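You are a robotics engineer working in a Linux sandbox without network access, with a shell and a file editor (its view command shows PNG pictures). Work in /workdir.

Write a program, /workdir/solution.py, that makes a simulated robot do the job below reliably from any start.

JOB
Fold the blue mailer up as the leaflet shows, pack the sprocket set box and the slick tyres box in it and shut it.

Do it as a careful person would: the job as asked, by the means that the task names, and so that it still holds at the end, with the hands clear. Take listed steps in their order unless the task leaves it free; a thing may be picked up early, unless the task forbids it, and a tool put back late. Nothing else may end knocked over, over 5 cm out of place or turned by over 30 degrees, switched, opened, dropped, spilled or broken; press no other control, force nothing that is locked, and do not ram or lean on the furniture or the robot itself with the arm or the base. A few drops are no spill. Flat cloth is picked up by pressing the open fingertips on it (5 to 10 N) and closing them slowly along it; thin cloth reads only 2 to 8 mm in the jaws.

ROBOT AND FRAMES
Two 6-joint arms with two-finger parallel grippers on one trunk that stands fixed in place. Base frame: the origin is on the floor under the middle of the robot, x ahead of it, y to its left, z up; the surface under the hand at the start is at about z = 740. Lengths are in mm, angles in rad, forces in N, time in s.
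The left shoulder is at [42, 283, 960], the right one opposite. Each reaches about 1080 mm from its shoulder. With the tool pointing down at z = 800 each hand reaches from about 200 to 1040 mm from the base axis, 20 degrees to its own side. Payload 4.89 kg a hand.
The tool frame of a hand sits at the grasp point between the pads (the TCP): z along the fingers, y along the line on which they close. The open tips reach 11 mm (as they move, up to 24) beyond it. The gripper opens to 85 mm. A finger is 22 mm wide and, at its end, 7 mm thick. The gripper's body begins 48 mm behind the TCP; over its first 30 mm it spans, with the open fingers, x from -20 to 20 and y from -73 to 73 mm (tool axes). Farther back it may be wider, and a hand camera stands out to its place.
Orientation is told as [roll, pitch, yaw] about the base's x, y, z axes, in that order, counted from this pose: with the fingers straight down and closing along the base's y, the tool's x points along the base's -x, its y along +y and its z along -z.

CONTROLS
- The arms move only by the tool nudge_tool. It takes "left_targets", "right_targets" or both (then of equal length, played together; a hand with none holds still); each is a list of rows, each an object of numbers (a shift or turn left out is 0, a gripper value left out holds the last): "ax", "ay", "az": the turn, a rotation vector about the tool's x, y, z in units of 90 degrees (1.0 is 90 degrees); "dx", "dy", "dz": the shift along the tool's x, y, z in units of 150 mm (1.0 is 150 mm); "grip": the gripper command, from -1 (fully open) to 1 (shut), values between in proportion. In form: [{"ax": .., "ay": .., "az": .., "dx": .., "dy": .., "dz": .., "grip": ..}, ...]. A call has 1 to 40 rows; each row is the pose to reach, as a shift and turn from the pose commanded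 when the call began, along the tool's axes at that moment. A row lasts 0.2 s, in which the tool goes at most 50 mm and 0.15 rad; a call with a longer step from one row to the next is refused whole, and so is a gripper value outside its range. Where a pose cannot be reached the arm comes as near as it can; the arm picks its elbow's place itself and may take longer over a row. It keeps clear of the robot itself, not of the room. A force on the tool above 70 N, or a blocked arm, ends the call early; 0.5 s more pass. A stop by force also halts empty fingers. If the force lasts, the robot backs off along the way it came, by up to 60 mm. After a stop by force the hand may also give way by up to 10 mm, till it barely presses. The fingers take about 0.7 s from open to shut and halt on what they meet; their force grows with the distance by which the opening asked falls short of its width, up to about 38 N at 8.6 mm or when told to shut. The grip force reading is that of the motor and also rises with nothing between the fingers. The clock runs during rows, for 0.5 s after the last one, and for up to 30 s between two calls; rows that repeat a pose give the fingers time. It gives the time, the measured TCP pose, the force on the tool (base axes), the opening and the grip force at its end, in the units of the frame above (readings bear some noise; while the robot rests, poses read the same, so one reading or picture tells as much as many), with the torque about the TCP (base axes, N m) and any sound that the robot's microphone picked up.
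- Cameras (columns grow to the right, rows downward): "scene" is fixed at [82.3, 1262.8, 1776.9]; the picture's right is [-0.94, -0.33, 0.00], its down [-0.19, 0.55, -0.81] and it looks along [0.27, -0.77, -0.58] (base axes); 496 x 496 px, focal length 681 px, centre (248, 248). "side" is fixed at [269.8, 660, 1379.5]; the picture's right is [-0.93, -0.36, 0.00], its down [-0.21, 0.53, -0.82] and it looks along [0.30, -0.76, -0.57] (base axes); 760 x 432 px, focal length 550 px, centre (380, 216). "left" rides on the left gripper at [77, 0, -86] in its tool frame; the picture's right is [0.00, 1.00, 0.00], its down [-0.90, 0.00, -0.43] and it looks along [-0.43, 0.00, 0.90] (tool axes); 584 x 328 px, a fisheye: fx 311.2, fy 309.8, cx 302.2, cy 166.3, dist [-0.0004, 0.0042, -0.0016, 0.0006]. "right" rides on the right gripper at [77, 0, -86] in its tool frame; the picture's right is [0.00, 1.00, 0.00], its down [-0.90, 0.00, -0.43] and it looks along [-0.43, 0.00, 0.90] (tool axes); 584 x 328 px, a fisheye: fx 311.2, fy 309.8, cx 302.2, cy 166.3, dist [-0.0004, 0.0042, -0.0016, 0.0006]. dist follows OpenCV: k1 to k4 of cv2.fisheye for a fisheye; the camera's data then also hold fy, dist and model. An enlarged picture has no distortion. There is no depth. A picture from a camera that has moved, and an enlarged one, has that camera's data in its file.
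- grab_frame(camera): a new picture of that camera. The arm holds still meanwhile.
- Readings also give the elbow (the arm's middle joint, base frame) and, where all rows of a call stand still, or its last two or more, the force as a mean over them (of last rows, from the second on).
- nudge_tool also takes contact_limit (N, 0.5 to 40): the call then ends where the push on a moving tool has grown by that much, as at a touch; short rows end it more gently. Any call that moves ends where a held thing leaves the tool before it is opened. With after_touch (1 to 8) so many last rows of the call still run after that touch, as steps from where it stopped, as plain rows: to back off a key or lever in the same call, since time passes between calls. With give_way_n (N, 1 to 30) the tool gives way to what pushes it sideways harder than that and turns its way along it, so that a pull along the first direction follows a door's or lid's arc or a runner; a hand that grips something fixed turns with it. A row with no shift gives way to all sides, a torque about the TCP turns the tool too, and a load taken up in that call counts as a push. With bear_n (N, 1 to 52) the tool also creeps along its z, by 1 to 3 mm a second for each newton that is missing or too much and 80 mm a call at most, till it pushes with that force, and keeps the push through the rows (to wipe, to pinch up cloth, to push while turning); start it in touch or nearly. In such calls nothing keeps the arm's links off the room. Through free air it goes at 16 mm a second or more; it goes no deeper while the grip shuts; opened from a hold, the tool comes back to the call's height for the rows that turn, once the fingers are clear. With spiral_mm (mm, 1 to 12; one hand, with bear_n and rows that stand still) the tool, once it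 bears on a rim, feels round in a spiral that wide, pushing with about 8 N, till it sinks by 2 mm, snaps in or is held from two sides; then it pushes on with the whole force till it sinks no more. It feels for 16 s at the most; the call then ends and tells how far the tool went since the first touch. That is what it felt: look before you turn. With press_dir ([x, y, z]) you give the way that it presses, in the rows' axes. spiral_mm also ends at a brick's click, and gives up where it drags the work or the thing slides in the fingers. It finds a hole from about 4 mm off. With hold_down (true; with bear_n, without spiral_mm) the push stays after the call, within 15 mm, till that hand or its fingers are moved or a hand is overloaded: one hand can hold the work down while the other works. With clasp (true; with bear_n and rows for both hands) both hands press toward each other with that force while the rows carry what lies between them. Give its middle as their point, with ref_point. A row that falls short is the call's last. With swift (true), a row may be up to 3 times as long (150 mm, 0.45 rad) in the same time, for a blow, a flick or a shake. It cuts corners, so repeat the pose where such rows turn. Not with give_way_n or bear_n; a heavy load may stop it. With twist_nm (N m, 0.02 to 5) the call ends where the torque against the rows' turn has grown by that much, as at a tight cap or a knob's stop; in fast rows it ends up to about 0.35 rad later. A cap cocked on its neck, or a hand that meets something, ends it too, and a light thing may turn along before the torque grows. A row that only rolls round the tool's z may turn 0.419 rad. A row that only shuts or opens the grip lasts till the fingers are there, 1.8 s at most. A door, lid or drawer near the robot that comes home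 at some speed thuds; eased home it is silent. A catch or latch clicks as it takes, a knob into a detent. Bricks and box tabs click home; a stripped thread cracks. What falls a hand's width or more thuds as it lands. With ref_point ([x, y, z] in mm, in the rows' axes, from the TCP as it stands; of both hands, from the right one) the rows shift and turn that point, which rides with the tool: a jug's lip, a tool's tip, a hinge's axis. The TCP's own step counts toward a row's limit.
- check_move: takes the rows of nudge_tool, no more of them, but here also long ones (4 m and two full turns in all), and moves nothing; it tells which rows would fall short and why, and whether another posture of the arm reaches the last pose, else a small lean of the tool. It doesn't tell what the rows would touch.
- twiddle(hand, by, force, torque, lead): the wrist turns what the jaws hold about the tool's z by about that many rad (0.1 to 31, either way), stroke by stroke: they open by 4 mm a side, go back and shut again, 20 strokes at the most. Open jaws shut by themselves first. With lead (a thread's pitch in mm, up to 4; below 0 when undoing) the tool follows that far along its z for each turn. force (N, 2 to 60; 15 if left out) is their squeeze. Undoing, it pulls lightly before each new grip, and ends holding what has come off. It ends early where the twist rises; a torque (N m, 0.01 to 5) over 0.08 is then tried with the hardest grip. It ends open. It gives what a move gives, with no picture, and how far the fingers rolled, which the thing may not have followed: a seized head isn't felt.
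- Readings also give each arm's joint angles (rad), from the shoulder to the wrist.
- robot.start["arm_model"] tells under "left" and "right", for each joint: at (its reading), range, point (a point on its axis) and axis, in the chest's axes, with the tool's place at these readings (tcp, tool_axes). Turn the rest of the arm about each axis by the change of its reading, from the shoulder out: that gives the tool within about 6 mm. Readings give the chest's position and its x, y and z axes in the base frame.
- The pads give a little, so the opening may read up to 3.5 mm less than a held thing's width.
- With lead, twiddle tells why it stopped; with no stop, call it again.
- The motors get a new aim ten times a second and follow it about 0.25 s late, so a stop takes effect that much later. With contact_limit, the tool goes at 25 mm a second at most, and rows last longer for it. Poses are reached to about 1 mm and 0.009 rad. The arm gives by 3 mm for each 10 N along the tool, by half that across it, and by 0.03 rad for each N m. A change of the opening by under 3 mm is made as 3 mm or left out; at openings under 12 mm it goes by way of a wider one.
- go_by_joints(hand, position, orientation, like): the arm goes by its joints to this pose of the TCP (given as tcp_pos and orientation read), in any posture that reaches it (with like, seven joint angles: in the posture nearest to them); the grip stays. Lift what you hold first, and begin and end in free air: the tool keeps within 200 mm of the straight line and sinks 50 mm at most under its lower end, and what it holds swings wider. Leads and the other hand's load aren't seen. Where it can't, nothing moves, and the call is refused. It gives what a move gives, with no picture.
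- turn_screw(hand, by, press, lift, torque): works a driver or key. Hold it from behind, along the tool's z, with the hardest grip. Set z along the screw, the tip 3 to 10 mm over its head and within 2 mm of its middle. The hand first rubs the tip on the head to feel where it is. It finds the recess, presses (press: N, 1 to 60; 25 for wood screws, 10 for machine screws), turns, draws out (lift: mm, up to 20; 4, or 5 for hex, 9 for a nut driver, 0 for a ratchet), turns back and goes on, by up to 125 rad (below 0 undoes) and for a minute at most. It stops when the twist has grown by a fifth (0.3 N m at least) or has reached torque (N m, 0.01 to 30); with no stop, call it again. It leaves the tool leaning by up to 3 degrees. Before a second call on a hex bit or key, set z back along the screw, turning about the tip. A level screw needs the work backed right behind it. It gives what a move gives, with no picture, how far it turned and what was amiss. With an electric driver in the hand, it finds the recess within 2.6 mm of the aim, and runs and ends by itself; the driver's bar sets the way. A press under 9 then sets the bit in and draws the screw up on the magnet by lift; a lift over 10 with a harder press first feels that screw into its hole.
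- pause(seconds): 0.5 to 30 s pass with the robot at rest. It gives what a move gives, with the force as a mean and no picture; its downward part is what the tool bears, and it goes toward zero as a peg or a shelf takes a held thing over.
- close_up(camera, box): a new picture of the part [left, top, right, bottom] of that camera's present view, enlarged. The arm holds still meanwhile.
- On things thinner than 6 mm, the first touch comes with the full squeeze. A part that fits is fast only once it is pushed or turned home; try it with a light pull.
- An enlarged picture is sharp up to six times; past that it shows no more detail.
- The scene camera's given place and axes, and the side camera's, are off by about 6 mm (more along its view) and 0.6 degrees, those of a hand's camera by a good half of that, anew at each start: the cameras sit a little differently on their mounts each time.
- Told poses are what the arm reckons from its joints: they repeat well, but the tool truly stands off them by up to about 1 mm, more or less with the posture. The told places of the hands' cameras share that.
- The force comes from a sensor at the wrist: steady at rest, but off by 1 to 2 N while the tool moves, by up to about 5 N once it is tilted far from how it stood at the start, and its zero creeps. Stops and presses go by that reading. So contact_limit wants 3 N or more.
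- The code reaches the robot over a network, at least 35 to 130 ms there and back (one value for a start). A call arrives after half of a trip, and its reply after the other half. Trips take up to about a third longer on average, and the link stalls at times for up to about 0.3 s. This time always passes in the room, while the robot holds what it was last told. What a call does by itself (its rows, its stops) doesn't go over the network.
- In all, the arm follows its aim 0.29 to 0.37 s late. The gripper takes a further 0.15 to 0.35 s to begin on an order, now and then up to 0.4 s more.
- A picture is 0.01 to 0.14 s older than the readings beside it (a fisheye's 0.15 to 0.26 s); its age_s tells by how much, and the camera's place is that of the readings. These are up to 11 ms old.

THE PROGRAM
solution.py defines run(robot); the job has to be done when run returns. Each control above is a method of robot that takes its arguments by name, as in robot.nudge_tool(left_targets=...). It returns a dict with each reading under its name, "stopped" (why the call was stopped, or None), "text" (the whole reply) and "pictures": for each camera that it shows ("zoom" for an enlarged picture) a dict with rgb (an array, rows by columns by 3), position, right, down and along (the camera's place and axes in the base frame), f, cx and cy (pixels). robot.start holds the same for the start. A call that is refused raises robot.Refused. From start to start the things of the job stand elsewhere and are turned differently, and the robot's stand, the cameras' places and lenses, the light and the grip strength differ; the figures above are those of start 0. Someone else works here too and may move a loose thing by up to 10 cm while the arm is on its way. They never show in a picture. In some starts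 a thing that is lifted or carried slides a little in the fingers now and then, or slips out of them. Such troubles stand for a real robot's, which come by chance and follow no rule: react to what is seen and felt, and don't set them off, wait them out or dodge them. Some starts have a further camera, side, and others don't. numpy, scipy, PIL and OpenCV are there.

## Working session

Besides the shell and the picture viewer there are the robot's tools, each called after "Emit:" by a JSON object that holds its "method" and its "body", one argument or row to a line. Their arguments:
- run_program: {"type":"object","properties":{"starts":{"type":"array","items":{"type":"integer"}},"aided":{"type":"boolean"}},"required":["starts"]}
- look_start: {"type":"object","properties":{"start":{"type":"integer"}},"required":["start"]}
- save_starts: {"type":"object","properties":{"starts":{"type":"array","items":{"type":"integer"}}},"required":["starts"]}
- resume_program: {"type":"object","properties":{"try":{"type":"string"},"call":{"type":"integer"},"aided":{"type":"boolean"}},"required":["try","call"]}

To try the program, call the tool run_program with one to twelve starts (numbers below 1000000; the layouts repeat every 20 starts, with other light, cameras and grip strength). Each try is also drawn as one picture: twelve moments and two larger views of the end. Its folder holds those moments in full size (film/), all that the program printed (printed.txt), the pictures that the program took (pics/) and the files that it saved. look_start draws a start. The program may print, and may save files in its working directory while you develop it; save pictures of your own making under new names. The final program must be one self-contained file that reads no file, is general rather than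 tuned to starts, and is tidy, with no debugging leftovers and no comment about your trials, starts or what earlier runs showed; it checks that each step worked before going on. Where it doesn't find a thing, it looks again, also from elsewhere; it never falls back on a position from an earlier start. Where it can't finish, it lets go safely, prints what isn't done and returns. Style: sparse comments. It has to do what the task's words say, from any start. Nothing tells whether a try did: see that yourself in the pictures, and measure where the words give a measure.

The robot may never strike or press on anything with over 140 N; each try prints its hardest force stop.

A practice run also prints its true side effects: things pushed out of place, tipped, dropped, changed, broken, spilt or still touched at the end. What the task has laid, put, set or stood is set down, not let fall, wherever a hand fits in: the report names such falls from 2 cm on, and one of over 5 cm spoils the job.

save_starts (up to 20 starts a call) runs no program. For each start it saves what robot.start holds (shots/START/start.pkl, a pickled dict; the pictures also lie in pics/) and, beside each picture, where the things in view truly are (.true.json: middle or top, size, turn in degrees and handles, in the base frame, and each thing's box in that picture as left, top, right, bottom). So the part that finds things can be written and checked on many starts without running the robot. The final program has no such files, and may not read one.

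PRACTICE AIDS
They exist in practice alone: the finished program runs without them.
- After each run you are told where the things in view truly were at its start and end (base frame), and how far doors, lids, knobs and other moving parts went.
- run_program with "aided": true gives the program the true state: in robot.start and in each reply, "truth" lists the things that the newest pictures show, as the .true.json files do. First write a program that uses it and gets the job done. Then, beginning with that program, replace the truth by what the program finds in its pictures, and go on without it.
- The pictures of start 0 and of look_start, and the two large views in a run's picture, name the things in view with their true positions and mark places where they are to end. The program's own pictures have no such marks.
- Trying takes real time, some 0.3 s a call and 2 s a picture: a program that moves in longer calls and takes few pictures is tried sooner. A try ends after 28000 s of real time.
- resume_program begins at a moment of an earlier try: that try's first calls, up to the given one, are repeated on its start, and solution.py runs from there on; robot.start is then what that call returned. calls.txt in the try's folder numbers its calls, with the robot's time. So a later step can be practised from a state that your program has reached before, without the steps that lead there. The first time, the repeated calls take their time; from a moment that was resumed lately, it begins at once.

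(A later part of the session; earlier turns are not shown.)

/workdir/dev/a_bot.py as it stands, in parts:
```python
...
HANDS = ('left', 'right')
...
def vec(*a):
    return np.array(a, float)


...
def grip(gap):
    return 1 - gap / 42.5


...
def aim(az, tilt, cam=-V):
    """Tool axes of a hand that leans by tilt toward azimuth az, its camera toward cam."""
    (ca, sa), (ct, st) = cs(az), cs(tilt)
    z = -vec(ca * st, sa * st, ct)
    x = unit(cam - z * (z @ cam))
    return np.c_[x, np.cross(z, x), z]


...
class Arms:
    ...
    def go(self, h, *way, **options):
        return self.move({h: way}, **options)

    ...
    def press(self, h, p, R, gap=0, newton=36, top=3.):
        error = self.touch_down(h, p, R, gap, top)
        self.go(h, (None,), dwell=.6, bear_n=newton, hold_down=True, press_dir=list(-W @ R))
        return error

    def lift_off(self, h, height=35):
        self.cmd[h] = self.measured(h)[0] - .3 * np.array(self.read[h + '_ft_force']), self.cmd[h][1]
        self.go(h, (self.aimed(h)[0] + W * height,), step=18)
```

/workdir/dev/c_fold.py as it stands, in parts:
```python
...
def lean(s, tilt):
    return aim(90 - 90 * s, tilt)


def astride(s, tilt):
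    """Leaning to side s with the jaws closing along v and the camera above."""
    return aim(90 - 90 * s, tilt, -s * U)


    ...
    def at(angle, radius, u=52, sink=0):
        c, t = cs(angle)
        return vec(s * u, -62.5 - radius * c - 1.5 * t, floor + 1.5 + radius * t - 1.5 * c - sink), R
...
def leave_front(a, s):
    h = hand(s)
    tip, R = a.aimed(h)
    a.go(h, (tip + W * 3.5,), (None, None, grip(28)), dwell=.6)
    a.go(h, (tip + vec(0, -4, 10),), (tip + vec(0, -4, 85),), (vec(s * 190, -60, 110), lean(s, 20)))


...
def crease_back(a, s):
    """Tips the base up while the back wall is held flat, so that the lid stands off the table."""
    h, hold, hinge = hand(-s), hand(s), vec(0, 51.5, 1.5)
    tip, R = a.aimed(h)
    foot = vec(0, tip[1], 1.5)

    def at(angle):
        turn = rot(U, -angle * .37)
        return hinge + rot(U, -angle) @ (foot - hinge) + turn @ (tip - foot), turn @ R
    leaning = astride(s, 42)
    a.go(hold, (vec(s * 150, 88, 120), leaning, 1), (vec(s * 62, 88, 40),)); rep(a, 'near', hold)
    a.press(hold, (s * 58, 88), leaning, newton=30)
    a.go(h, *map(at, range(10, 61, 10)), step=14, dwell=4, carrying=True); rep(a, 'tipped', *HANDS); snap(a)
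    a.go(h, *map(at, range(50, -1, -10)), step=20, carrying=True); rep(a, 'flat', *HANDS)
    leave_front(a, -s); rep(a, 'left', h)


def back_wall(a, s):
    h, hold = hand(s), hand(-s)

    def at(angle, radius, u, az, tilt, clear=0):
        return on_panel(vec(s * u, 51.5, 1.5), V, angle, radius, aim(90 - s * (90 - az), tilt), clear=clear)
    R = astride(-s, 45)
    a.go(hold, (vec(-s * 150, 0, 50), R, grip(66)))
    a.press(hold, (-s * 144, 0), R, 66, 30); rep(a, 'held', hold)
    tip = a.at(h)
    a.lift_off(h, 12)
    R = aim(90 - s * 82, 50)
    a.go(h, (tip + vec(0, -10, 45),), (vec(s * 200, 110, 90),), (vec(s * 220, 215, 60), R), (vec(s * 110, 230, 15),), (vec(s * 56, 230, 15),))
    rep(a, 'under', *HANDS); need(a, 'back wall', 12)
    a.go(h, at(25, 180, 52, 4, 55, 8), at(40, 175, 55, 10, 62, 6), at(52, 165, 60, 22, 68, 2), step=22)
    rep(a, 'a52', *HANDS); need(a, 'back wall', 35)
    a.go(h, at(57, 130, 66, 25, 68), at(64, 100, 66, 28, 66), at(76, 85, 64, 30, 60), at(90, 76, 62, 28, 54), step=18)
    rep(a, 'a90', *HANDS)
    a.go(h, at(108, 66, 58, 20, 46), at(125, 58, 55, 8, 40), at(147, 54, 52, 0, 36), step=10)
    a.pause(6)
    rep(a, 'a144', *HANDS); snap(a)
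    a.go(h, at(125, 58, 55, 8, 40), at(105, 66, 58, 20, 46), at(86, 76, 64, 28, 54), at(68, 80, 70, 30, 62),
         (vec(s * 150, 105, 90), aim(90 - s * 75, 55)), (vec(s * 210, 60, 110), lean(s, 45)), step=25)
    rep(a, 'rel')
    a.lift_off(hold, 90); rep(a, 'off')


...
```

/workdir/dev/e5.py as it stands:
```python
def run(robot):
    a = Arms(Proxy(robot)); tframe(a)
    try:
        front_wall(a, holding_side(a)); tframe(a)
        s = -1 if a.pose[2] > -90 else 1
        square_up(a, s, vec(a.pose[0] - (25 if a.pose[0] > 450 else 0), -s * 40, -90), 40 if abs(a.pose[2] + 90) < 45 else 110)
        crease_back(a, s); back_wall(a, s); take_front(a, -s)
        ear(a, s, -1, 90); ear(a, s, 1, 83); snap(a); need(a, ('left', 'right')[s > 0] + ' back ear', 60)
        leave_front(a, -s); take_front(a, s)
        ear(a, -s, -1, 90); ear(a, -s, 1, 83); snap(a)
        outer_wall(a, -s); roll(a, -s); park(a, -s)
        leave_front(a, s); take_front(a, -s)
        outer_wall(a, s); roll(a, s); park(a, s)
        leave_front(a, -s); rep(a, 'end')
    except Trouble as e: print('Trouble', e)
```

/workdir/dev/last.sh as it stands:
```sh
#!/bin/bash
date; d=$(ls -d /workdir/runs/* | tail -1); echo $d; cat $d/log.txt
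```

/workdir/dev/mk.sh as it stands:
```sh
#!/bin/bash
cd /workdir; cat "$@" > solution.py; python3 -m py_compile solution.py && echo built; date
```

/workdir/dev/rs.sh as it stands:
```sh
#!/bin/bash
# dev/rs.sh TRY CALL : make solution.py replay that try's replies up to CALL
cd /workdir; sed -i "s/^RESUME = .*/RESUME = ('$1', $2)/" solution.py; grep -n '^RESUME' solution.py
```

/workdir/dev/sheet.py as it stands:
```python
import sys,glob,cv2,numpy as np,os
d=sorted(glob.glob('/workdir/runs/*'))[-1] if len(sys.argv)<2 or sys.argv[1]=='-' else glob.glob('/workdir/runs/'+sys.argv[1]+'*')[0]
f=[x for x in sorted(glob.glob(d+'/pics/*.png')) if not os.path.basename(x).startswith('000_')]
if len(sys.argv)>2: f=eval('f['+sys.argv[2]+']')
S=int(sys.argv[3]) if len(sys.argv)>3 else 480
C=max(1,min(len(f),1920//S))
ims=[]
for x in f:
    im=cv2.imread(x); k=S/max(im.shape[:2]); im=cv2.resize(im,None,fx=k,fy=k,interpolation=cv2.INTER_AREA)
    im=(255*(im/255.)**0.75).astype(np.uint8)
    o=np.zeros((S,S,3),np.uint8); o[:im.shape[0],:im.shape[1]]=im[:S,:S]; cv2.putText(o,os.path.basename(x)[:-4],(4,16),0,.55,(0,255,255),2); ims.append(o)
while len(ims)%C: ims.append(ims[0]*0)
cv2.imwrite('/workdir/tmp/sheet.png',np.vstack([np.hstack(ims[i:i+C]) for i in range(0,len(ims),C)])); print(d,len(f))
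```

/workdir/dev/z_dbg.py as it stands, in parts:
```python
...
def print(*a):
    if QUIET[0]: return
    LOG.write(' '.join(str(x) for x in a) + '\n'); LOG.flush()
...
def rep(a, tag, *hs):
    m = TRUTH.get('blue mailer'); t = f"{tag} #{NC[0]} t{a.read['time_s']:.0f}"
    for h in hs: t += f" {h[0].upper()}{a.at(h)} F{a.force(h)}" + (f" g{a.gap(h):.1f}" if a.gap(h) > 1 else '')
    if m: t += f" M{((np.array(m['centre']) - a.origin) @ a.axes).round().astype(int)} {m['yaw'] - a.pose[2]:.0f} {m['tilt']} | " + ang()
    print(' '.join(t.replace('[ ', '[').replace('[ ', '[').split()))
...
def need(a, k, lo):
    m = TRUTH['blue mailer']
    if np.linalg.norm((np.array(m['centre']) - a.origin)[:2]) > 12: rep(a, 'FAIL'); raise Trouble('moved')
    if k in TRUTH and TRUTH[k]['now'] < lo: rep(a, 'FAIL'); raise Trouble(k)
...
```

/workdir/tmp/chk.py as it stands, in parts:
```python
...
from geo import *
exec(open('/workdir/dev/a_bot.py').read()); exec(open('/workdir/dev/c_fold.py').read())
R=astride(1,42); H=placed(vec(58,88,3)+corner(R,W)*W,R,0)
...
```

Emit:
{"method": "run_program", "body": {
  "starts": [13],
  "aided": true
}}

```text
start 13: the program ran to its end; ended at 95 s after 37 calls; force stops 0; side effects: spares mailer right roll is still touched; spares mailer flap is still touched; picture: runs/025_start13/film.png
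truly, at the start (base frame, mm): blue mailer middle [451.0, -15.0, 741.0], turned -83.0 degrees; sprocket set box middle [577.0, 275.0, 749.0], turned 129.0 degrees; blue mailer inside top [455.0, -14.0, 743.0], turned -83.0 degrees; slick tyres box middle [509.0, -392.0, 749.0], turned 1.0 degrees; blue mailer right inner wall middle [474.0, -197.0, 741.0], turned to -0.0 degrees (shut 90.0, open 0.0); blue mailer right wall top middle [469.0, -163.0, 741.0], turned to -0.0 degrees (shut 90.0, open 0.0); blue mailer right back ear middle [544.0, -106.0, 741.0], turned to 0.0 degrees (shut 90.0, open 0.0); blue mailer left lid wing middle [602.0, 100.0, 741.0], turned to 0.0 degrees (shut 90.0, open 0.0); blue mailer right outer wall middle [465.0, -129.0, 741.0], turned to -0.0 degrees (shut 90.0, open 0.0); blue mailer right lid wing middle [626.0, -88.0, 741.0], turned to 0.0 degrees (shut 90.0, open 0.0); blue mailer left back ear middle [519.0, 97.0, 741.0], turned to 0.0 degrees (shut 90.0, open 0.0); blue mailer right front ear middle [383.0, -127.0, 741.0], turned to -0.0 degrees (shut 90.0, open 0.0); blue mailer tuck flap middle [691.0, 16.0, 741.0], turned to -0.0 degrees (shut 90.0, open 0.0); blue mailer left inner wall middle [428.0, 168.0, 741.0], turned to -0.0 degrees (shut 90.0, open 0.0); blue mailer left wall top middle [432.0, 134.0, 741.0], turned to -0.0 degrees (shut 90.0, open 0.0); blue mailer lid middle [614.0, 6.0, 741.0], turned to -0.0 degrees (shut 90.0, open 0.0)
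truly, at the end (base frame, mm): blue mailer middle [433.0, 37.0, 744.0], turned -92.0 degrees; sprocket set box middle [577.0, 275.0, 749.0], turned 129.0 degrees; blue mailer inside top [437.0, 37.0, 745.0], turned -92.0 degrees; slick tyres box middle [509.0, -392.0, 749.0], turned 1.0 degrees; blue mailer right wall top middle [426.0, -112.0, 741.0], turned to -0.9 degrees (shut 90.0, open 0.0); blue mailer right inner wall middle [425.0, -146.0, 741.0], turned to 1.1 degrees (shut 90.0, open 0.0); blue mailer right outer wall middle [428.0, -77.0, 741.0], turned to 1.6 degrees (shut 90.0, open 0.0); blue mailer left lid wing middle [600.0, 125.0, 760.0], turned to 0.8 degrees (shut 90.0, open 0.0); blue mailer right front ear middle [373.0, -63.0, 771.0], turned to -0.3 degrees (shut 90.0, open 0.0); blue mailer tuck flap middle [673.0, 27.0, 766.0], turned to 0.0 degrees (shut 90.0, open 0.0); blue mailer right back ear middle [509.0, -68.0, 745.0], turned to 1.0 degrees (shut 90.0, open 0.0); blue mailer lid middle [596.0, 30.0, 757.0], turned to -0.4 degrees (shut 90.0, open 0.0); blue mailer left back ear middle [518.0, 136.0, 751.0], turned to 0.7 degrees (shut 90.0, open 0.0); blue mailer front wall middle [377.0, 39.0, 775.0], turned to 82.1 degrees (shut 90.0, open 0.0); blue mailer back wall middle [515.0, 34.0, 748.0], turned to 6.8 degrees (shut 90.0, open 0.0); blue mailer right lid wing middle [592.0, -65.0, 754.0], turned to 0.1 degrees (shut 90.0, open 0.0)
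truly, parts that move: blue mailer right inner wall turns from 90 (shut) to 0 (open) degrees: -0 at the start, -0 to 1.1 on the way, 1.1 at the end; blue mailer right wall top turns from 90 (shut) to 0 (open) degrees: -0 at the start, -0.9 to -0 on the way, -0.9 at the end; blue mailer right back ear turns from 90 (shut) to 0 (open) degrees: 0 at the start, 0 to 1 on the way, 1 at the end; blue mailer left lid wing turns from 90 (shut) to 0 (open) degrees: 0 at the start, 0 to 0.9 on the way, 0.8 at the end; blue mailer right outer wall turns from 90 (shut) to 0 (open) degrees: -0 at the start, -0.2 to 1.6 on the way, 1.6 at the end; blue mailer right lid wing turns from 90 (shut) to 0 (open) degrees: 0 at the start, 0 to 0.1 on the way, 0.1 at the end; blue mailer left back ear turns from 90 (shut) to 0 (open) degrees: 0 at the start, 0 to 0.7 on the way, 0.7 at the end; blue mailer right front ear turns from 90 (shut) to 0 (open) degrees: -0 at the start, -14.2 to -0 on the way, -0.3 at the end
```

```bash
cd /workdir && dev/last.sh | tail -n +8
```

```text
pinch #21 t52 R[-0.9 -53.3 3.7] F[0.2 -1. -0.5] g2.9 M[1 -3 2] 0 0 | FW90
down #22 t56 R[-1.1 -53.3 3.8] F[0.2 -0.5 0.1] g2.9 M[1 -3 2] 0 0 |
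near #23 t60 L[-62.2 89.2 39.3] F[0.3 0.6 1.6] M[1 -2 2] 0 0 |
tipped #27 t71 L[-58.5 89.2 9.6] F[1.1 -4.7 30.5] R[-0.8 -1. 93.3] F[-0.1 -0.3 -7.7] g2.9 M[1 24 47] 0 60 | FW52 BW59 LOW2
flat #29 t73 L[-58.6 89.3 9.4] F[0.8 -5.1 30.1] R[-1.4 -53.2 5.6] F[-2. 0.6 1.2] g2.9 M[1 -2 2] 0 1 | FW89 BW1
left #31 t79 R[189.4 -60.1 109.6] F[0.6 0.4 0.4] g28.0 M[1 -2 9] 0 8 | FW82 BW8
held #35 t88 R[139.4 0.6 5.2] F[-0. -1.8 30. ] g68.0 M[0 -2 2] 0 0 | BW-0
under #37 t95 L[-56.7 231.4 15.6] F[-7.3 6.1 2. ] R[140.6 1.5 5. ] F[2.4 -2.7 29.3] g69.1 M[3 4 4] -2 2 | BW7 RBE1 ROW2 RIW1
FAIL #37 t95 M[3 4 4] -2 2 |
Trouble back wall
```

```bash
cd /workdir
python3 - <<'E'
s=open('dev/c_fold.py').read()
i=s.index("    leaning = astride(s, 42)"); j=s.index('def back_wall')
s=s[:i]+'''    leaning = aim(90 - s * 80, 42, -s * U)
    a.go(hold, (vec(s * 150, 95, 120), leaning, 1), (vec(s * 62, 90, 40),)); rep(a, 'near', hold)
    a.press(hold, (s * 58, 89), leaning, newton=32)
    a.go(h, *map(at, range(8, 65, 8)), step=15, dwell=4.6, carrying=True); rep(a, 'tipped', *HANDS)
    a.go(h, *map(at, (56, 48, 40, 34)), step=20, carrying=True)
    a.lift_off(hold, 40)
    a.go(hold, (vec(s * 170, 110, 110),), (vec(s * 220, 200, 80), aim(90 - s * 82, 50))); rep(a, 'free', *HANDS)
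    a.go(h, *map(at, (24, 16, 8, 0)), step=20, carrying=True); rep(a, 'flat', *HANDS)
    leave_front(a, -s); rep(a, 'left', h)


'''+s[j:]
s=s.replace("""    a.go(hold, (vec(-s * 150, 0, 50), R, grip(66)))
    a.press(hold, (-s * 144, 0), R, 66, 30); rep(a, 'held', hold)
    tip = a.at(h)
    a.lift_off(h, 12)
    R = aim(90 - s * 82, 50)
    a.go(h, (tip + vec(0, -10, 45),), (vec(s * 200, 110, 90),), (vec(s * 220, 215, 60), R), (vec(s * 110, 230, 15),), (vec(s * 56, 230, 15),))
""","""    a.go(hold, (vec(-s * 155, 0, 50), R, grip(76)))
    a.press(hold, (-s * 148, 0), R, 76, 36); rep(a, 'held', hold); need(a, 'back wall', 14)
    a.go(h, (vec(s * 110, 228, 15),), (vec(s * 56, 228, 15),))
""")
open('dev/c_fold.py','w').write(s)
E
dev/mk.sh dev/a_bot.py dev/z_dbg.py dev/c_fold.py dev/e5.py && python3 dev/fake.py 12 14 | cut -c1-150; dev/rs.sh 025_start13 22
```

```text
built
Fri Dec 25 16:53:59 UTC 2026
== 12 t261 ear: lJ0.22(q3) LR19(drv-/cam); ear: lE13(drv+/sproc); pinch: lJ0.16(q3); ear: LR19(cam/drv+); tip: lJ0.21(q3); down: rE11(cou-/slick) lJ0.
== 14 t257 ear: LR19(cam/drv+); ear: rE9(drv-/slick); rel: rE14(cou-/slick); ear: LR19(drv-/cam); r90: LR28(cou-/cam); down: LR26(cou-/cam); down: rE9
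218:RESUME = ('025_start13', 22)
```

Emit:
{"method": "resume_program", "body": {
  "try": "025_start13",
  "call": 22,
  "aided": true
}}

```text
start 13: the program ran to its end; ended at 93 s after 15 calls; force stops 0; side effects: spares mailer right side is still touched; picture: runs/026_start13/film.png
truly, at the start (base frame, mm): blue mailer middle [451.0, -15.0, 741.0], turned -83.0 degrees; sprocket set box middle [577.0, 275.0, 749.0], turned 129.0 degrees; blue mailer inside top [455.0, -14.0, 743.0], turned -83.0 degrees; slick tyres box middle [509.0, -392.0, 749.0], turned 1.0 degrees; blue mailer right inner wall middle [474.0, -197.0, 741.0], turned to -0.0 degrees (shut 90.0, open 0.0); blue mailer right wall top middle [469.0, -163.0, 741.0], turned to -0.0 degrees (shut 90.0, open 0.0); blue mailer right back ear middle [544.0, -106.0, 741.0], turned to 0.0 degrees (shut 90.0, open 0.0); blue mailer left lid wing middle [602.0, 100.0, 741.0], turned to 0.0 degrees (shut 90.0, open 0.0); blue mailer right outer wall middle [465.0, -129.0, 741.0], turned to -0.0 degrees (shut 90.0, open 0.0); blue mailer right lid wing middle [626.0, -88.0, 741.0], turned to 0.0 degrees (shut 90.0, open 0.0); blue mailer left back ear middle [519.0, 97.0, 741.0], turned to 0.0 degrees (shut 90.0, open 0.0); blue mailer right front ear middle [383.0, -127.0, 741.0], turned to -0.0 degrees (shut 90.0, open 0.0); blue mailer tuck flap middle [691.0, 16.0, 741.0], turned to -0.0 degrees (shut 90.0, open 0.0); blue mailer left inner wall middle [428.0, 168.0, 741.0], turned to -0.0 degrees (shut 90.0, open 0.0); blue mailer left wall top middle [432.0, 134.0, 741.0], turned to -0.0 degrees (shut 90.0, open 0.0); blue mailer lid middle [614.0, 6.0, 741.0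], turned to -0.0 degrees (shut 90.0, open 0.0)
truly, at the end (base frame, mm): blue mailer middle [391.0, 17.0, 742.0], turned -82.0 degrees; sprocket set box middle [577.0, 275.0, 749.0], turned 129.0 degrees; blue mailer inside top [395.0, 17.0, 743.0], turned -82.0 degrees; slick tyres box middle [509.0, -392.0, 749.0], turned 1.0 degrees; blue mailer right wall top middle [412.0, -132.0, 741.0], turned to 0.9 degrees (shut 90.0, open 0.0); blue mailer right outer wall middle [407.0, -97.0, 741.0], turned to -0.1 degrees (shut 90.0, open 0.0); blue mailer right inner wall middle [417.0, -165.0, 742.0], turned to -0.0 degrees (shut 90.0, open 0.0); blue mailer right back ear middle [483.0, -74.0, 755.0], turned to 0.2 degrees (shut 90.0, open 0.0); blue mailer right front ear middle [346.0, -93.0, 770.0], turned to 0.5 degrees (shut 90.0, open 0.0); blue mailer right lid wing middle [555.0, -56.0, 792.0], turned to 0.1 degrees (shut 90.0, open 0.0); blue mailer back wall middle [470.0, 28.0, 756.0], turned to 26.8 degrees (shut 90.0, open 0.0); blue mailer front wall middle [331.0, 8.0, 771.0], turned to 74.4 degrees (shut 90.0, open 0.0); blue mailer left lid wing middle [528.0, 132.0, 793.0], turned to 1.0 degrees (shut 90.0, open 0.0); blue mailer lid middle [542.0, 38.0, 792.0], turned to -0.1 degrees (shut 90.0, open 0.0); blue mailer tuck flap middle [610.0, 48.0, 827.0], turned to 0.0 degrees (shut 90.0, open 0.0); blue mailer left back ear middle [454.0, 129.0, 755.0], turned to 0.9 degrees (shut 90.0, open 0.0)
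truly, parts that move: blue mailer right inner wall turns from 90 (shut) to 0 (open) degrees: -0 at the start, -0 to -0 on the way, -0 at the end; blue mailer right wall top turns from 90 (shut) to 0 (open) degrees: -0 at the start, -0 to 0.9 on the way, 0.9 at the end; blue mailer right back ear turns from 90 (shut) to 0 (open) degrees: 0 at the start, 0 to 0.2 on the way, 0.2 at the end; blue mailer left lid wing turns from 90 (shut) to 0 (open) degrees: 0 at the start, 0 to 1 on the way, 1 at the end; blue mailer right outer wall turns from 90 (shut) to 0 (open) degrees: -0 at the start, -0.1 to 0.3 on the way, -0.1 at the end; blue mailer right lid wing turns from 90 (shut) to 0 (open) degrees: 0 at the start, 0 to 0.1 on the way, 0.1 at the end; blue mailer left back ear turns from 90 (shut) to 0 (open) degrees: 0 at the start, 0 to 0.9 on the way, 0.9 at the end; blue mailer right front ear turns from 90 (shut) to 0 (open) degrees: -0 at the start, -14.2 to 0.5 on the way, 0.5 at the end
```

```bash
cd /workdir && dev/last.sh
```

```text
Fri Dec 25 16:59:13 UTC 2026
/workdir/runs/026_start13
down #22 t56 R[-1.1 -53.3 3.8] F[0.2 -0.5 0.1] g2.9 M[1 -3 2] 0 0 |
near #23 t60 L[-62.4 91.6 39.6] F[-0.3 0.8 1. ] M[1 -2 2] 0 0 |
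tipped #27 t71 L[-58.3 90.9 9.6] F[1.4 -5.5 31.9] R[-0.6 5.4 96.7] F[-0.5 -1. -6.3] g2.9 M[1 27 48] 0 64 | FW50 BW63 LOW1 LLW1
free #30 t78 L[-219.3 198.5 78.8] F[0.5 0.2 1. ] R[-0.6 -35.2 63. ] F[-0. -0.4 -1.5] g2.9 M[1 6 32] 0 34 | FW69 BW33
flat #31 t80 L[-219.2 198.4 78.8] F[0.5 0.3 1.2] R[-0.7 -53.6 4.2] F[0.5 -0.6 -0.8] g2.9 M[1 -3 2] 0 0 | FW90 BW28
left #33 t86 R[189.7 -60.2 109.7] F[0.2 0.2 0. ] g28.0 M[22 -32 25] 8 27 | FW74 BW27
held #37 t93 R[140.1 -1.1 1.5] F[-4. -4.2 32.4] g79.2 M[23 -38 2] 8 0 |
FAIL #37 t93 M[23 -38 2] 8 0 |
Trouble moved
```

```bash
cd /workdir && ls runs/026*/film; cat runs/026*/calls.txt | tail -9; python3 - <<'E'
import pickle,numpy as np
f=open('runs/026_start13/replies.pkl','rb'); R=[]
while True:
    try: R.append(pickle.load(f))
    except EOFError: break
for n in (31,32,33):
    print(n,R[n]['text'][:900]); 
    print([ (t['centre'],t['tilt']) for t in R[n]['truth'] if t['name']=='blue mailer'])
E
```

```text
00_0s.png
01_6s.png
02_17s.png
03_23s.png
04_29s.png
05_40s.png
06_47s.png
07_60s.png
08_71s.png
09_78s.png
10_92s.png
11_93s.png
29 73.6 s nudge_tool
30 78.0 s nudge_tool
31 79.5 s nudge_tool
32 81.9 s nudge_tool
33 85.9 s nudge_tool
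34 89.2 s nudge_tool
35 90.2 s nudge_tool
36 91.7 s nudge_tool
37 93.2 s nudge_tool
31 time_s: 79.5
left_tcp_pos: [630.0, 277.5, 834.2]
left_orientation: [-0.874, 0.068, -0.084]
left_ft_force: [0.3, -0.5, 1.2]
left_torque: [0.16, 0.03, -0.01]
left_finger_gap: 0.0
left_finger_force: 29.9
left_joint angles: [-0.297, 0.559, 0.0, 1.831, 1.92, 0.801, -0.539]
left_elbow: [277.0, 479.0, 1321.0]
right_tcp_pos: [375.4, 40.6, 768.2]
right_orientation: [0.002, 0.004, -1.575]
right_ft_force: [-0.6, -0.5, -0.8]
right_torque: [0.12, -0.13, 0.02]
right_finger_gap: 2.9
right_finger_force: 32.0
right_joint angles: [0.728, 0.524, 0.0, 1.995, 2.522, 1.569, 2.302]
right_elbow: [214.0, -274.0, 1328.1]
right joints allow a turn about the tool's z of: [0.698, -5.236]
chest position: [-0.1, -0.0, 959.8]
chest axes: [[1.0, 0.0, 0.0], [0.0, 1.0, 0.0], [0.0, 0.0, 1.0]]
[([426.0, 39.0, 742.0], 0)]
32 time_s: 81.9
left_tcp_pos: [630.1, 277.6, 834.2]
left_orientation: [-0.874, 0.068, -0.084]
left_ft_force: [0.4, -0.6, 1.2]
left_mean force: [0.35, -0.61, 1.09]
left_torque: [0.18, 0.04, -0.03]
left_finger_gap: 0.0
left_finger_force: 30.1
left_joint angles: [-0.297, 0.559, 0.0, 1.831, 1.92, 0.801, -0.539]
left_elbow: [277.0, 479.0, 1321.0]
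right_tcp_pos: [375.5, 40.6, 771.0]
right_orientation: [0.002, 0.004, -1.575]
right_ft_force: [-0.7, 0.3, -0.9]
right_mean force: [-0.65, 0.39, -0.87]
right_torque: [-0.04, -0.1, 0.0]
right_finger_gap: 28.0
right_finger_force: 0.1
right_joint angles: [0.728, 0.517, 0.0, 1.995, 2.515, 1.569, 2.302]
right_elbow: [212.1, -275.0, 1328.9]
right joints allow a turn about the tool's z of: [0.698, -5.236]
chest position: [-0.1, -0.0, 959.8]
chest axes: [[1.0, 0.0, 0.0], [0.0, 1.0, 0.0], [0.0, 0.0, 1.0]]
[([426.0, 39.0, 744.0], 3)]
33 time_s: 85.9
left_tcp_pos: [630.1, 277.6, 834.2]
left_orientation: [-0.874, 0.068, -0.084]
left_ft_force: [0.5, -0.7, 1.2]
left_torque: [0.18, 0.05, -0.03]
left_finger_gap: 0.0
left_finger_force: 29.9
left_joint angles: [-0.297, 0.559, 0.0, 1.831, 1.92, 0.801, -0.539]
left_elbow: [277.0, 479.0, 1321.0]
right_tcp_pos: [368.7, -158.0, 872.2]
right_orientation: [0.351, -0.007, 0.003]
right_ft_force: [0.2, -0.2, 0.0]
right_torque: [0.06, 0.04, 0.03]
right_finger_gap: 28.0
right_finger_force: 0.0
right_joint angles: [0.141, -0.08, 0.0, 2.484, 2.461, 1.225, 0.147]
right_elbow: [25.1, -418.0, 1383.9]
right joints allow a turn about the tool's z of: [2.793, -3.142]
chest position: [-0.1, -0.0, 959.8]
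chest axes: [[1.0, 0.0, 0.0], [0.0, 1.0, 0.0], [0.0, 0.0, 1.0]]
[([397.0, 18.0, 765.0], 27)]
```

View /workdir/runs/026_start13/film.png

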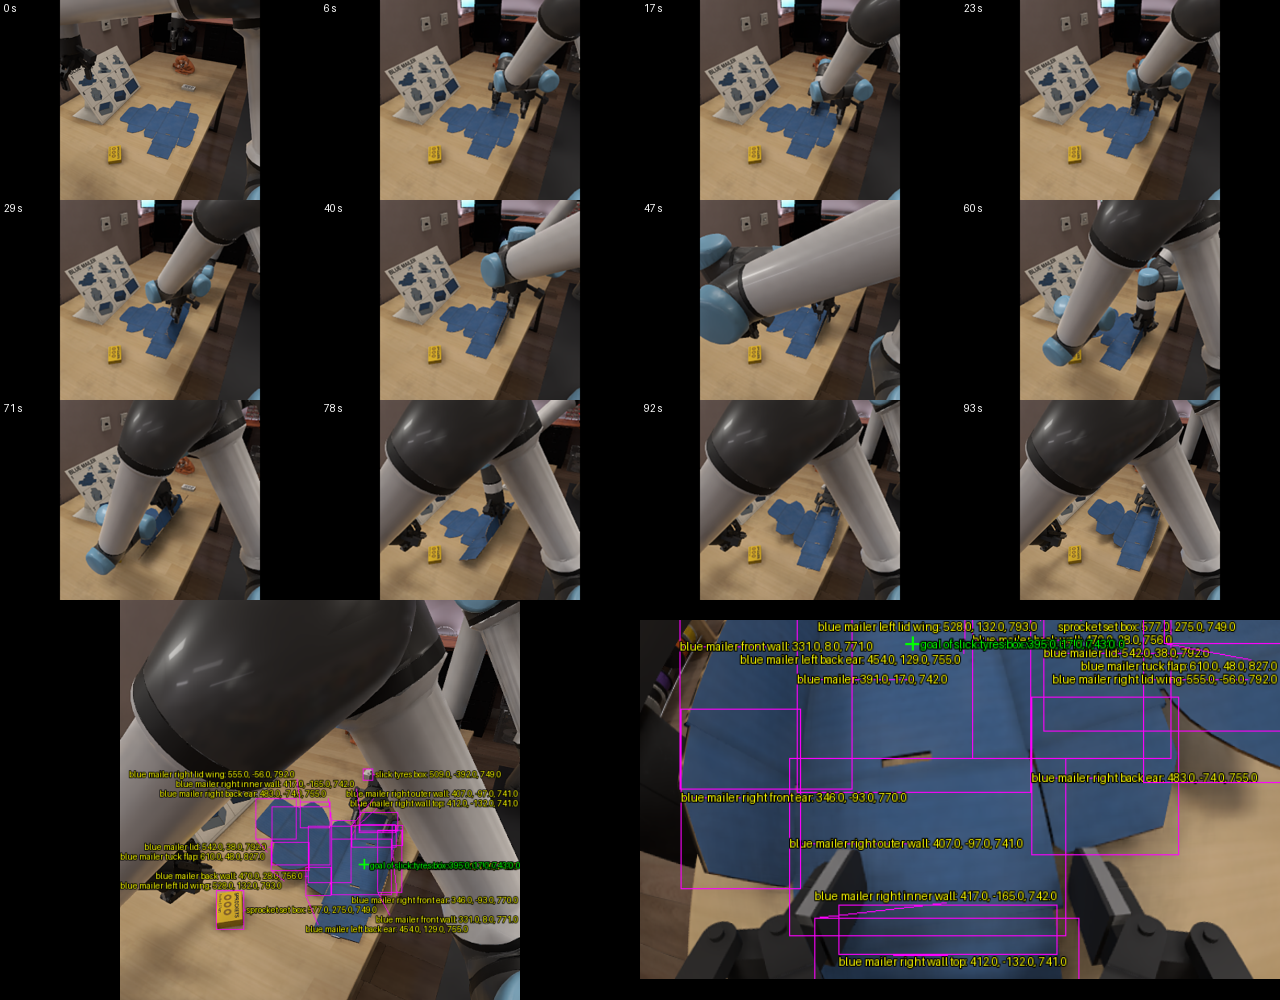

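```bash
cd /workdir
python3 - <<'E'
s=open('dev/c_fold.py').read()
s=s.replace("""rep(a, 'flat', *HANDS)
    leave_front(a, -s); rep(a, 'left', h)
""","""rep(a, 'flat', *HANDS)
""")
i=s.index("    R = astride(-s, 45)\n"); j=s.index("    rep(a, 'a52', *HANDS); need(a, 'back wall', 35)")
s=s[:i]+'''    a.go(h, (vec(s * 110, 226, 15),), (vec(s * 56, 226, 15),), at(31, 178, 53, 6, 57, 7), step=25); rep(a, 'under', *HANDS)
    leave_front(a, -s); rep(a, 'left', *HANDS); need(a, 'back wall', 14)
    R = astride(-s, 45)
    a.go(hold, (vec(-s * 155, 0, 50), R, grip(76)))
    a.press(hold, (-s * 148, 0), R, 76, 36); rep(a, 'held', hold); need(a, 'back wall', 14)
    a.go(h, at(40, 175, 55, 10, 62, 6), at(52, 165, 60, 22, 68, 2), step=22)
'''+s[j:]
s=s.replace("(tip + vec(0, -4, 85),), (vec(s * 190, -60, 110), lean(s, 20)))","(tip + vec(0, -4, 95),), (vec(s * 190, -60, 120), lean(s, 20)))")
open('dev/c_fold.py','w').write(s)
E
dev/mk.sh dev/a_bot.py dev/z_dbg.py dev/c_fold.py dev/e5.py && dev/rs.sh 026_start13 31; head -3 runs/026*/calls.txt
```

```text
built
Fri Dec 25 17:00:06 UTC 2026
218:RESUME = ('026_start13', 31)
1 3.2 s nudge_tool
2 6.1 s nudge_tool
3 7.1 s nudge_tool
```

Emit:
{"method": "resume_program", "body": {
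  "try": "026_start13",
  "call": 31,
  "aided": true
}}

```text
start 13: the program ran to its end; ended at 285 s after 88 calls; force stops 0; side effects: none; picture: runs/027_start13/film.png
truly, at the start (base frame, mm): blue mailer middle [451.0, -15.0, 741.0], turned -83.0 degrees; sprocket set box middle [577.0, 275.0, 749.0], turned 129.0 degrees; blue mailer inside top [455.0, -14.0, 743.0], turned -83.0 degrees; slick tyres box middle [509.0, -392.0, 749.0], turned 1.0 degrees; blue mailer right inner wall middle [474.0, -197.0, 741.0], turned to -0.0 degrees (shut 90.0, open 0.0); blue mailer right wall top middle [469.0, -163.0, 741.0], turned to -0.0 degrees (shut 90.0, open 0.0); blue mailer right back ear middle [544.0, -106.0, 741.0], turned to 0.0 degrees (shut 90.0, open 0.0); blue mailer left lid wing middle [602.0, 100.0, 741.0], turned to 0.0 degrees (shut 90.0, open 0.0); blue mailer right outer wall middle [465.0, -129.0, 741.0], turned to -0.0 degrees (shut 90.0, open 0.0); blue mailer right lid wing middle [626.0, -88.0, 741.0], turned to 0.0 degrees (shut 90.0, open 0.0); blue mailer left back ear middle [519.0, 97.0, 741.0], turned to 0.0 degrees (shut 90.0, open 0.0); blue mailer right front ear middle [383.0, -127.0, 741.0], turned to -0.0 degrees (shut 90.0, open 0.0); blue mailer tuck flap middle [691.0, 16.0, 741.0], turned to -0.0 degrees (shut 90.0, open 0.0); blue mailer left inner wall middle [428.0, 168.0, 741.0], turned to -0.0 degrees (shut 90.0, open 0.0); blue mailer left wall top middle [432.0, 134.0, 741.0], turned to -0.0 degrees (shut 90.0, open 0.0); blue mailer lid middle [614.0, 6.0, 741.0], turned to -0.0 degrees (shut 90.0, open 0.0)
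truly, at the end (base frame, mm): blue mailer middle [432.0, 37.0, 741.0], turned -88.0 degrees; sprocket set box middle [577.0, 275.0, 749.0], turned 129.0 degrees; blue mailer inside top [436.0, 37.0, 743.0], turned -88.0 degrees; slick tyres box middle [509.0, -392.0, 749.0], turned 1.0 degrees; blue mailer right inner wall middle [436.0, -73.0, 810.0], turned to 62.0 degrees (shut 90.0, open 0.0); blue mailer right wall top middle [436.0, -95.0, 786.0], turned to 35.9 degrees (shut 90.0, open 0.0); blue mailer right front ear middle [401.0, -45.0, 775.0], turned to 87.8 degrees (shut 90.0, open 0.0); blue mailer right outer wall middle [436.0, -71.0, 762.0], turned to 40.8 degrees (shut 90.0, open 0.0); blue mailer right back ear middle [478.0, -43.0, 778.0], turned to 87.7 degrees (shut 90.0, open 0.0); blue mailer right lid wing middle [531.0, -56.0, 845.0], turned to 3.4 degrees (shut 90.0, open 0.0); blue mailer front wall middle [376.0, 35.0, 772.0], turned to 80.5 degrees (shut 90.0, open 0.0); blue mailer left lid wing middle [526.0, 134.0, 845.0], turned to 1.1 degrees (shut 90.0, open 0.0); blue mailer left wall top middle [429.0, 161.0, 793.0], turned to 37.3 degrees (shut 90.0, open 0.0); blue mailer lid middle [529.0, 39.0, 845.0], turned to -0.4 degrees (shut 90.0, open 0.0); blue mailer back wall middle [496.0, 39.0, 771.0], turned to 66.6 degrees (shut 90.0, open 0.0); blue mailer left inner wall middle [429.0, 134.0, 809.0], turned to 67.9 degrees (shut 90.0, open 0.0)
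truly, parts that move: blue mailer right inner wall turns from 90 (shut) to 0 (open) degrees: -0 at the start, -0 to 118 on the way, 62 at the end; blue mailer right wall top turns from 90 (shut) to 0 (open) degrees: -0 at the start, -1.3 to 71.3 on the way, 35.9 at the end; blue mailer right back ear turns from 90 (shut) to 0 (open) degrees: 0 at the start, -8.5 to 153.2 on the way, 87.7 at the end; blue mailer left lid wing turns from 90 (shut) to 0 (open) degrees: 0 at the start, 0 to 1.4 on the way, 1.1 at the end; blue mailer right outer wall turns from 90 (shut) to 0 (open) degrees: -0 at the start, -18.5 to 90.3 on the way, 40.8 at the end; blue mailer right lid wing turns from 90 (shut) to 0 (open) degrees: 0 at the start, 0 to 3.4 on the way, 3.4 at the end; blue mailer left back ear turns from 90 (shut) to 0 (open) degrees: 0 at the start, -8.5 to 142.8 on the way, 81.4 at the end; blue mailer right front ear turns from 90 (shut) to 0 (open) degrees: -0 at the start, -0.2 to 159.4 on the way, 87.8 at the end
```

```bash
cd /workdir && dev/last.sh
```

```text
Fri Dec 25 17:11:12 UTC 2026
/workdir/runs/027_start13
flat #31 t80 L[-219.2 198.4 78.8] F[0.5 0.3 1.2] R[-0.7 -53.6 4.2] F[0.5 -0.6 -0.8] g2.9 M[1 -3 2] 0 0 | FW90 BW28
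under #32 t83 L[-55.8 217.4 78.7] F[0.4 0.8 0.8] R[-0.6 -53.2 4.1] F[0.3 -0.7 -1.1] g2.9 M[1 -3 2] 0 0 | BW31
left #34 t89 L[-55.8 217.6 78.6] F[0.4 1.2 0.7] R[190.1 -60.1 120. ] F[0.3 0.1 0.3] g28.0 M[2 -4 1] 0 0 | FW82
held #38 t97 R[140.7 0.6 2.1] F[-0.6 -1.6 33. ] g79.5 M[2 -5 2] 0 0 | RIW1
a52 #39 t98 L[-59.7 163.9 120.9] F[0.7 1.9 0.7] R[140.6 0.6 1.9] F[-1.2 -2.8 37.2] g80.0 M[2 -5 2] 0 0 | BW48 L4 RWT-1
a90 #40 t101 L[-58.9 61.9 74.4] F[-1. 3.1 1.6] R[140.6 0.7 1.9] F[-0.5 -2.7 36.8] g80.0 M[2 -5 2] 0 0 | BW86
a144 #42 t110 L[-45.9 16.8 37.8] F[-2. 2.8 6.4] R[140.5 0.8 1.8] F[-1.4 -0.9 33.2] g79.5 M[3 -6 1] 0 0 | BW140 L1 LBE-8 LOW0 RBE-8
rel #44 t114 M[3 -6 2] 0 0 | BW80 LBE-1 RBE-1
   ! 45 ['stopped in row 4 (right hand): the held thing left the tool; the commanded pose is now the measured one']
off #46 t116 M[3 -6 2] 0 0 |
pinch #50 t124 R[26.4 -51.5 9.6] F[0.4 0.2 1. ] g2.9 M[4 -1 2] 0 0 | FW90 BW78
ear #53 t136 L[-55. -29.8 32.7] F[-0.5 0.7 0.6] R[26.2 -51.7 8.8] F[-1.1 -3.2 29. ] g2.9 M[4 -1 2] 0 0 | BW68 LFE159
rel #54 t138 M[5 -1 2] 0 0 | LFE91
ear #56 t149 L[-51.4 27.1 19.7] F[-0.6 0. 1.3] R[26.5 -51.3 8.6] F[9. -7.3 38.8] g3.2 M[5 0 2] -1 0 | BW63 L-1 LBE143
rel #57 t151 M[5 -1 2] 0 0 | BW67 LBE81
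pinch #64 t167 L[-25.2 -53.8 9. ] F[0. 0.4 1.3] g2.9 M[3 -2 2] 0 0 | LFE61
ear #67 t178 L[-25.3 -53.7 8.9] F[-2.6 -1.1 13.3] g2.9 R[55.6 -28. 33.2] F[0.6 -0.2 0. ] M[3 -2 2] 0 0 | LFE60 RFE159
rel #68 t181 M[3 -2 2] 0 0 | RFE92
ear #70 t191 L[-25.6 -53.3 8.8] F[-4.5 -1.2 15.7] g3.2 R[52.6 29.4 20. ] F[2.3 -0.4 0.2] M[3 -1 2] 0 0 | BW69 RBE153 RLW3
rel #71 t194 M[3 -2 2] 0 0 | RBE88
tip #73 t196 L[-27.3 -53.5 35.6] F[0.4 0.4 0.9] g2.9 M[3 -2 25] 0 12 | FW82 LOW5 LWT2 LIW1
down #75 t199 L[-25.4 -53.8 8.7] F[0.3 1.8 3. ] g2.9 R[189.5 -0.7 13.7] F[2.6 -0.1 1. ] M[3 -2 2] 0 0 | FW90 LFE57 LOW1 ROW7 RWT10 RIW21
a45 #76 t201 L[-25.6 -53.4 9.2] F[0.4 0.2 6.1] g3.2 R[164.7 0.6 70.4] F[1.3 1.4 -0.8] M[2 -2 2] 0 0 | BW68 LFE58 ROW35 RIW20
a92 #77 t203 L[-24.8 -53.6 8.5] F[-12.2 -8.2 38.6] g3.2 R[88.7 -0.7 106.5] F[1.6 -0.5 -0.5] M[3 -2 2] 1 0 | LFE60 ROW84 RWT7 RIW16
r90 #79 t207 R[65.1 -0.5 61. ] F[-0.5 -2.1 1.3] g60.5 M[2 -2 2] 0 0 | BW67 LFE65 LWT1 RBE90 ROW90 RWT54 RIW41
down #80 t209 R[62.5 -0.9 27. ] F[1. -1.2 2.2] g46.4 M[1 -2 2] 0 0 | RBE93 RWT71 RIW64
g14 #81 t212 R[77.3 -0.8 15.8] F[-1.8 -1.2 0.1] g15.7 M[1 -2 2] 0 0 | LFE69 RBE90 RWT66 RIW107
shut #82 t214 R[80.1 -0.5 16.3] F[3.2 -1.5 0.4] g9.1 M[1 -2 2] 1 0 | RWT62 RIW118
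open #83 t216 R[79.1 -0.9 16.5] F[-0.9 -0.8 0.1] g26.4 M[1 -2 2] 0 0 | RWT55 RIW113
away #84 t218 R[77.9 -0.6 79.8] F[0.1 -1.5 -0.7] M[2 -2 2] 0 0 | RBE86 ROW53 RWT38 RIW67
top #86 t220 R[77.6 -1.1 69.5] F[-0.5 -0.8 0.3] M[1 -2 2] 0 0 | LFE70 ROW51 RWT42 RIW75
seat #87 t222 R[76.7 -0.6 68.5] F[-1.1 -4.4 12.1] M[1 -2 1] 0 0 | LFE71 RBE89
off #88 t223 R[77.2 -2.1 97.3] F[-0.4 -1.4 -0.7] M[2 -2 2] 0 0 | RBE88 RWT37 RIW64
pinch #96 t242 R[26.3 -52.6 9.7] F[1.4 -0.2 1.3] g2.9 M[3 -2 2] 0 0 | LFE73 ROW32 RWT40 RIW73
tip #98 t245 R[29.1 -52.4 35.4] F[1. -0.1 0.3] g2.9 M[3 -2 22] 0 13 | FW80 ROW40 RWT37 RIW64
down #100 t248 L[-190.6 -0.4 17.5] F[-0.8 0.8 1.1] R[27.3 -49.8 16. ] F[3.9 -4.3 19. ] g3.5 M[3 1 5] 1 4 | LOW13 LWT9 LIW8 ROW38 RIW65
a45 #101 t250 L[-164.9 1.1 74.3] F[0.3 -0.2 0.4] R[27.5 -49.4 15.4] F[4.5 -5. 22.2] g4.0 M[3 1 5] 1 3 | FW81 LFE76 LOW41 LWT7 LIW7
a92 #102 t252 L[-88. 0.1 110.3] F[-0.2 0.4 0.5] R[27.6 -49.3 15. ] F[6.5 -5.4 23.3] g4.0 M[2 1 4] 1 3 | LFE89 LBE89 LOW88 LWT5 LIW4
r90 #104 t256 L[-66.1 0.6 65.5] F[-0.8 0.1 2.2] g60.0 M[2 1 4] 2 3 | LFE102 LBE95 LOW92 LWT53 LIW38 ROW37
down #105 t258 L[-63.5 0.7 31.6] F[0.9 -0.2 2.7] g46.1 M[2 1 4] 2 3 | LFE91 LBE92 LOW89 LWT72 LIW65
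   ! 106 ['stopped in row 8 (left hand): the held thing left the tool; the commanded pose is now the measured one']
   ! 107 ['stopped in row 1 (left hand): the held thing left the tool; the commanded pose is now the measured one']
g14 #108 t264 L[-77.2 0.3 17.7] F[2.6 2.2 3.1] g15.7 M[0 0 5] 2 3 | LFE89 LBE90 LWT62 LIW111
shut #109 t266 L[-79.5 0.7 17. ] F[3.4 2.6 2.9] g9.6 M[0 1 5] 1 3 | LOW90 LIW118
open #110 t269 L[-79.2 0.8 17.4] F[1.4 1. 1.2] g26.4 M[1 1 5] 1 4 | LWT54 LIW116
away #111 t271 L[-78.3 -0.5 79.7] F[0. 0.1 0.6] M[2 2 5] 1 4 | LFE88 LBE81 LOW51 LWT38 LIW71
top #113 t273 L[-78.1 -0.3 72.9] F[0.4 0.5 1.6] M[2 2 5] 1 4 | LOW49 LWT41 LIW77
seat #114 t275 L[-77.8 -0.2 71.4] F[0.1 -2.4 11.1] M[2 2 5] 1 3 |
off #115 t276 L[-77.8 -1.3 100. ] F[0.2 -0.8 -0.1] M[2 2 5] 0 4 | LWT37 LIW68 ROW38
end #119 t285 M[3 3 1] 2 0 | FW80 RFE88 ROW41 RIW62
```

```bash
cd /workdir && cat > dev/hist.py <<'E'
import pickle,sys,glob,numpy as np
f=open(glob.glob(f'/workdir/runs/{sys.argv[1]}*')[0]+'/replies.pkl','rb'); R=[]
while True:
    try: R.append(pickle.load(f))
    except EOFError: break
a,b=map(int,sys.argv[2].split(':')); ks=sys.argv[3].split(',')
ab=lambda k:''.join(w[0] for w in k.replace('blue mailer ','').split()).upper()
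for n in range(a,min(b,len(R))):
    T={ab(t['name']):t for t in R[n].get('truth',[]) if 'now' in t}
    print(n,R[n].get('time_s'),' '.join(f"{k}{T[k]['now']}" for k in ks if k in T), '|', [l for l in R[n]['text'].split('\n') if 'sound' in l or 'click' in l or 'heard' in l])
E
python3 dev/hist.py 027 42:72 BW,L,LBE,LLW,LFE,RBE; python3 dev/sheet.py - '0:12' 450
```

```text
42 109.7 BW140.3 L1.4 LBE-8.5 LLW1.4 LFE-0.2 RBE-8.5 | []
43 None BW140.3 L1.4 LBE-8.5 LLW1.4 LFE-0.2 RBE-8.5 | []
44 113.5 BW80.0 LBE-0.6 LLW1.4 RBE-0.6 | []
45 115.0 BW79.9 LBE-0.6 LLW1.4 RBE-0.6 | []
46 116.2 BW79.9 L0.7 LBE-0.6 LLW1.4 RBE-0.6 | []
47 118.3 BW79.9 L0.7 LBE-0.6 LLW1.4 LFE-0.2 RBE-0.6 | []
48 119.9 BW79.1 L0.7 LBE-0.6 LLW1.4 LFE-0.2 RBE-0.6 | []
49 121.4 BW78.8 L0.7 LBE-0.6 LLW1.4 LFE-0.2 RBE-0.6 | []
50 124.2 BW77.5 L0.6 LBE-0.6 LLW1.4 LFE-0.2 RBE-0.6 | []
51 125.1 BW77.2 L0.6 LBE-0.6 LLW1.4 LFE-0.2 RBE-0.6 | []
52 127.5 BW75.3 L0.6 LBE-0.6 LFE-0.2 RBE-0.6 | []
53 135.6 BW68.3 LBE-0.6 LLW1.3 LFE159.0 RBE-0.6 | []
54 138.0 BW67.8 LBE-0.6 LLW1.3 LFE91.3 RBE-0.6 | []
55 140.6 BW68.8 LBE2.0 LLW1.3 LFE91.2 RBE-0.6 | []
56 148.7 BW63.2 L-0.7 LBE142.8 LLW1.3 LFE91.1 | []
57 151.3 BW67.1 LBE81.3 LLW1.2 LFE91.1 RBE-0.6 | []
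58 None BW67.2 LBE81.3 LLW1.2 LFE91.1 RBE-0.6 | []
59 153.5 BW67.7 LBE81.3 LLW1.2 LFE91.0 RBE-0.6 | []
60 157.6 LBE81.3 LLW1.2 LFE91.0 RBE-0.6 | []
61 161.8 BW67.7 L-0.8 LBE81.3 LLW1.2 LFE91.0 | []
62 163.4 BW67.7 L-0.8 LBE81.3 LFE90.8 | []
63 164.9 BW67.6 L-0.8 LBE81.3 LFE73.3 | []
64 167.3 BW67.7 L-0.8 LBE81.2 LFE61.2 | []
65 168.4 BW67.7 L-0.8 LBE81.2 LFE60.9 | []
66 170.2 BW67.7 LBE81.2 LFE60.7 RBE-0.6 | []
67 178.3 BW67.7 LBE81.2 LFE59.5 RBE-0.6 | []
68 180.7 BW67.7 LBE81.2 LFE59.3 RBE-0.6 | []
69 183.2 BW68.3 LBE81.2 LFE59.2 RBE2.3 | []
70 191.4 BW69.1 L-0.6 LBE81.2 LFE59.5 RBE153.2 | []
71 193.9 BW69.1 LBE81.2 LFE59.5 RBE88.3 | []
/workdir/runs/027_start13 5
```

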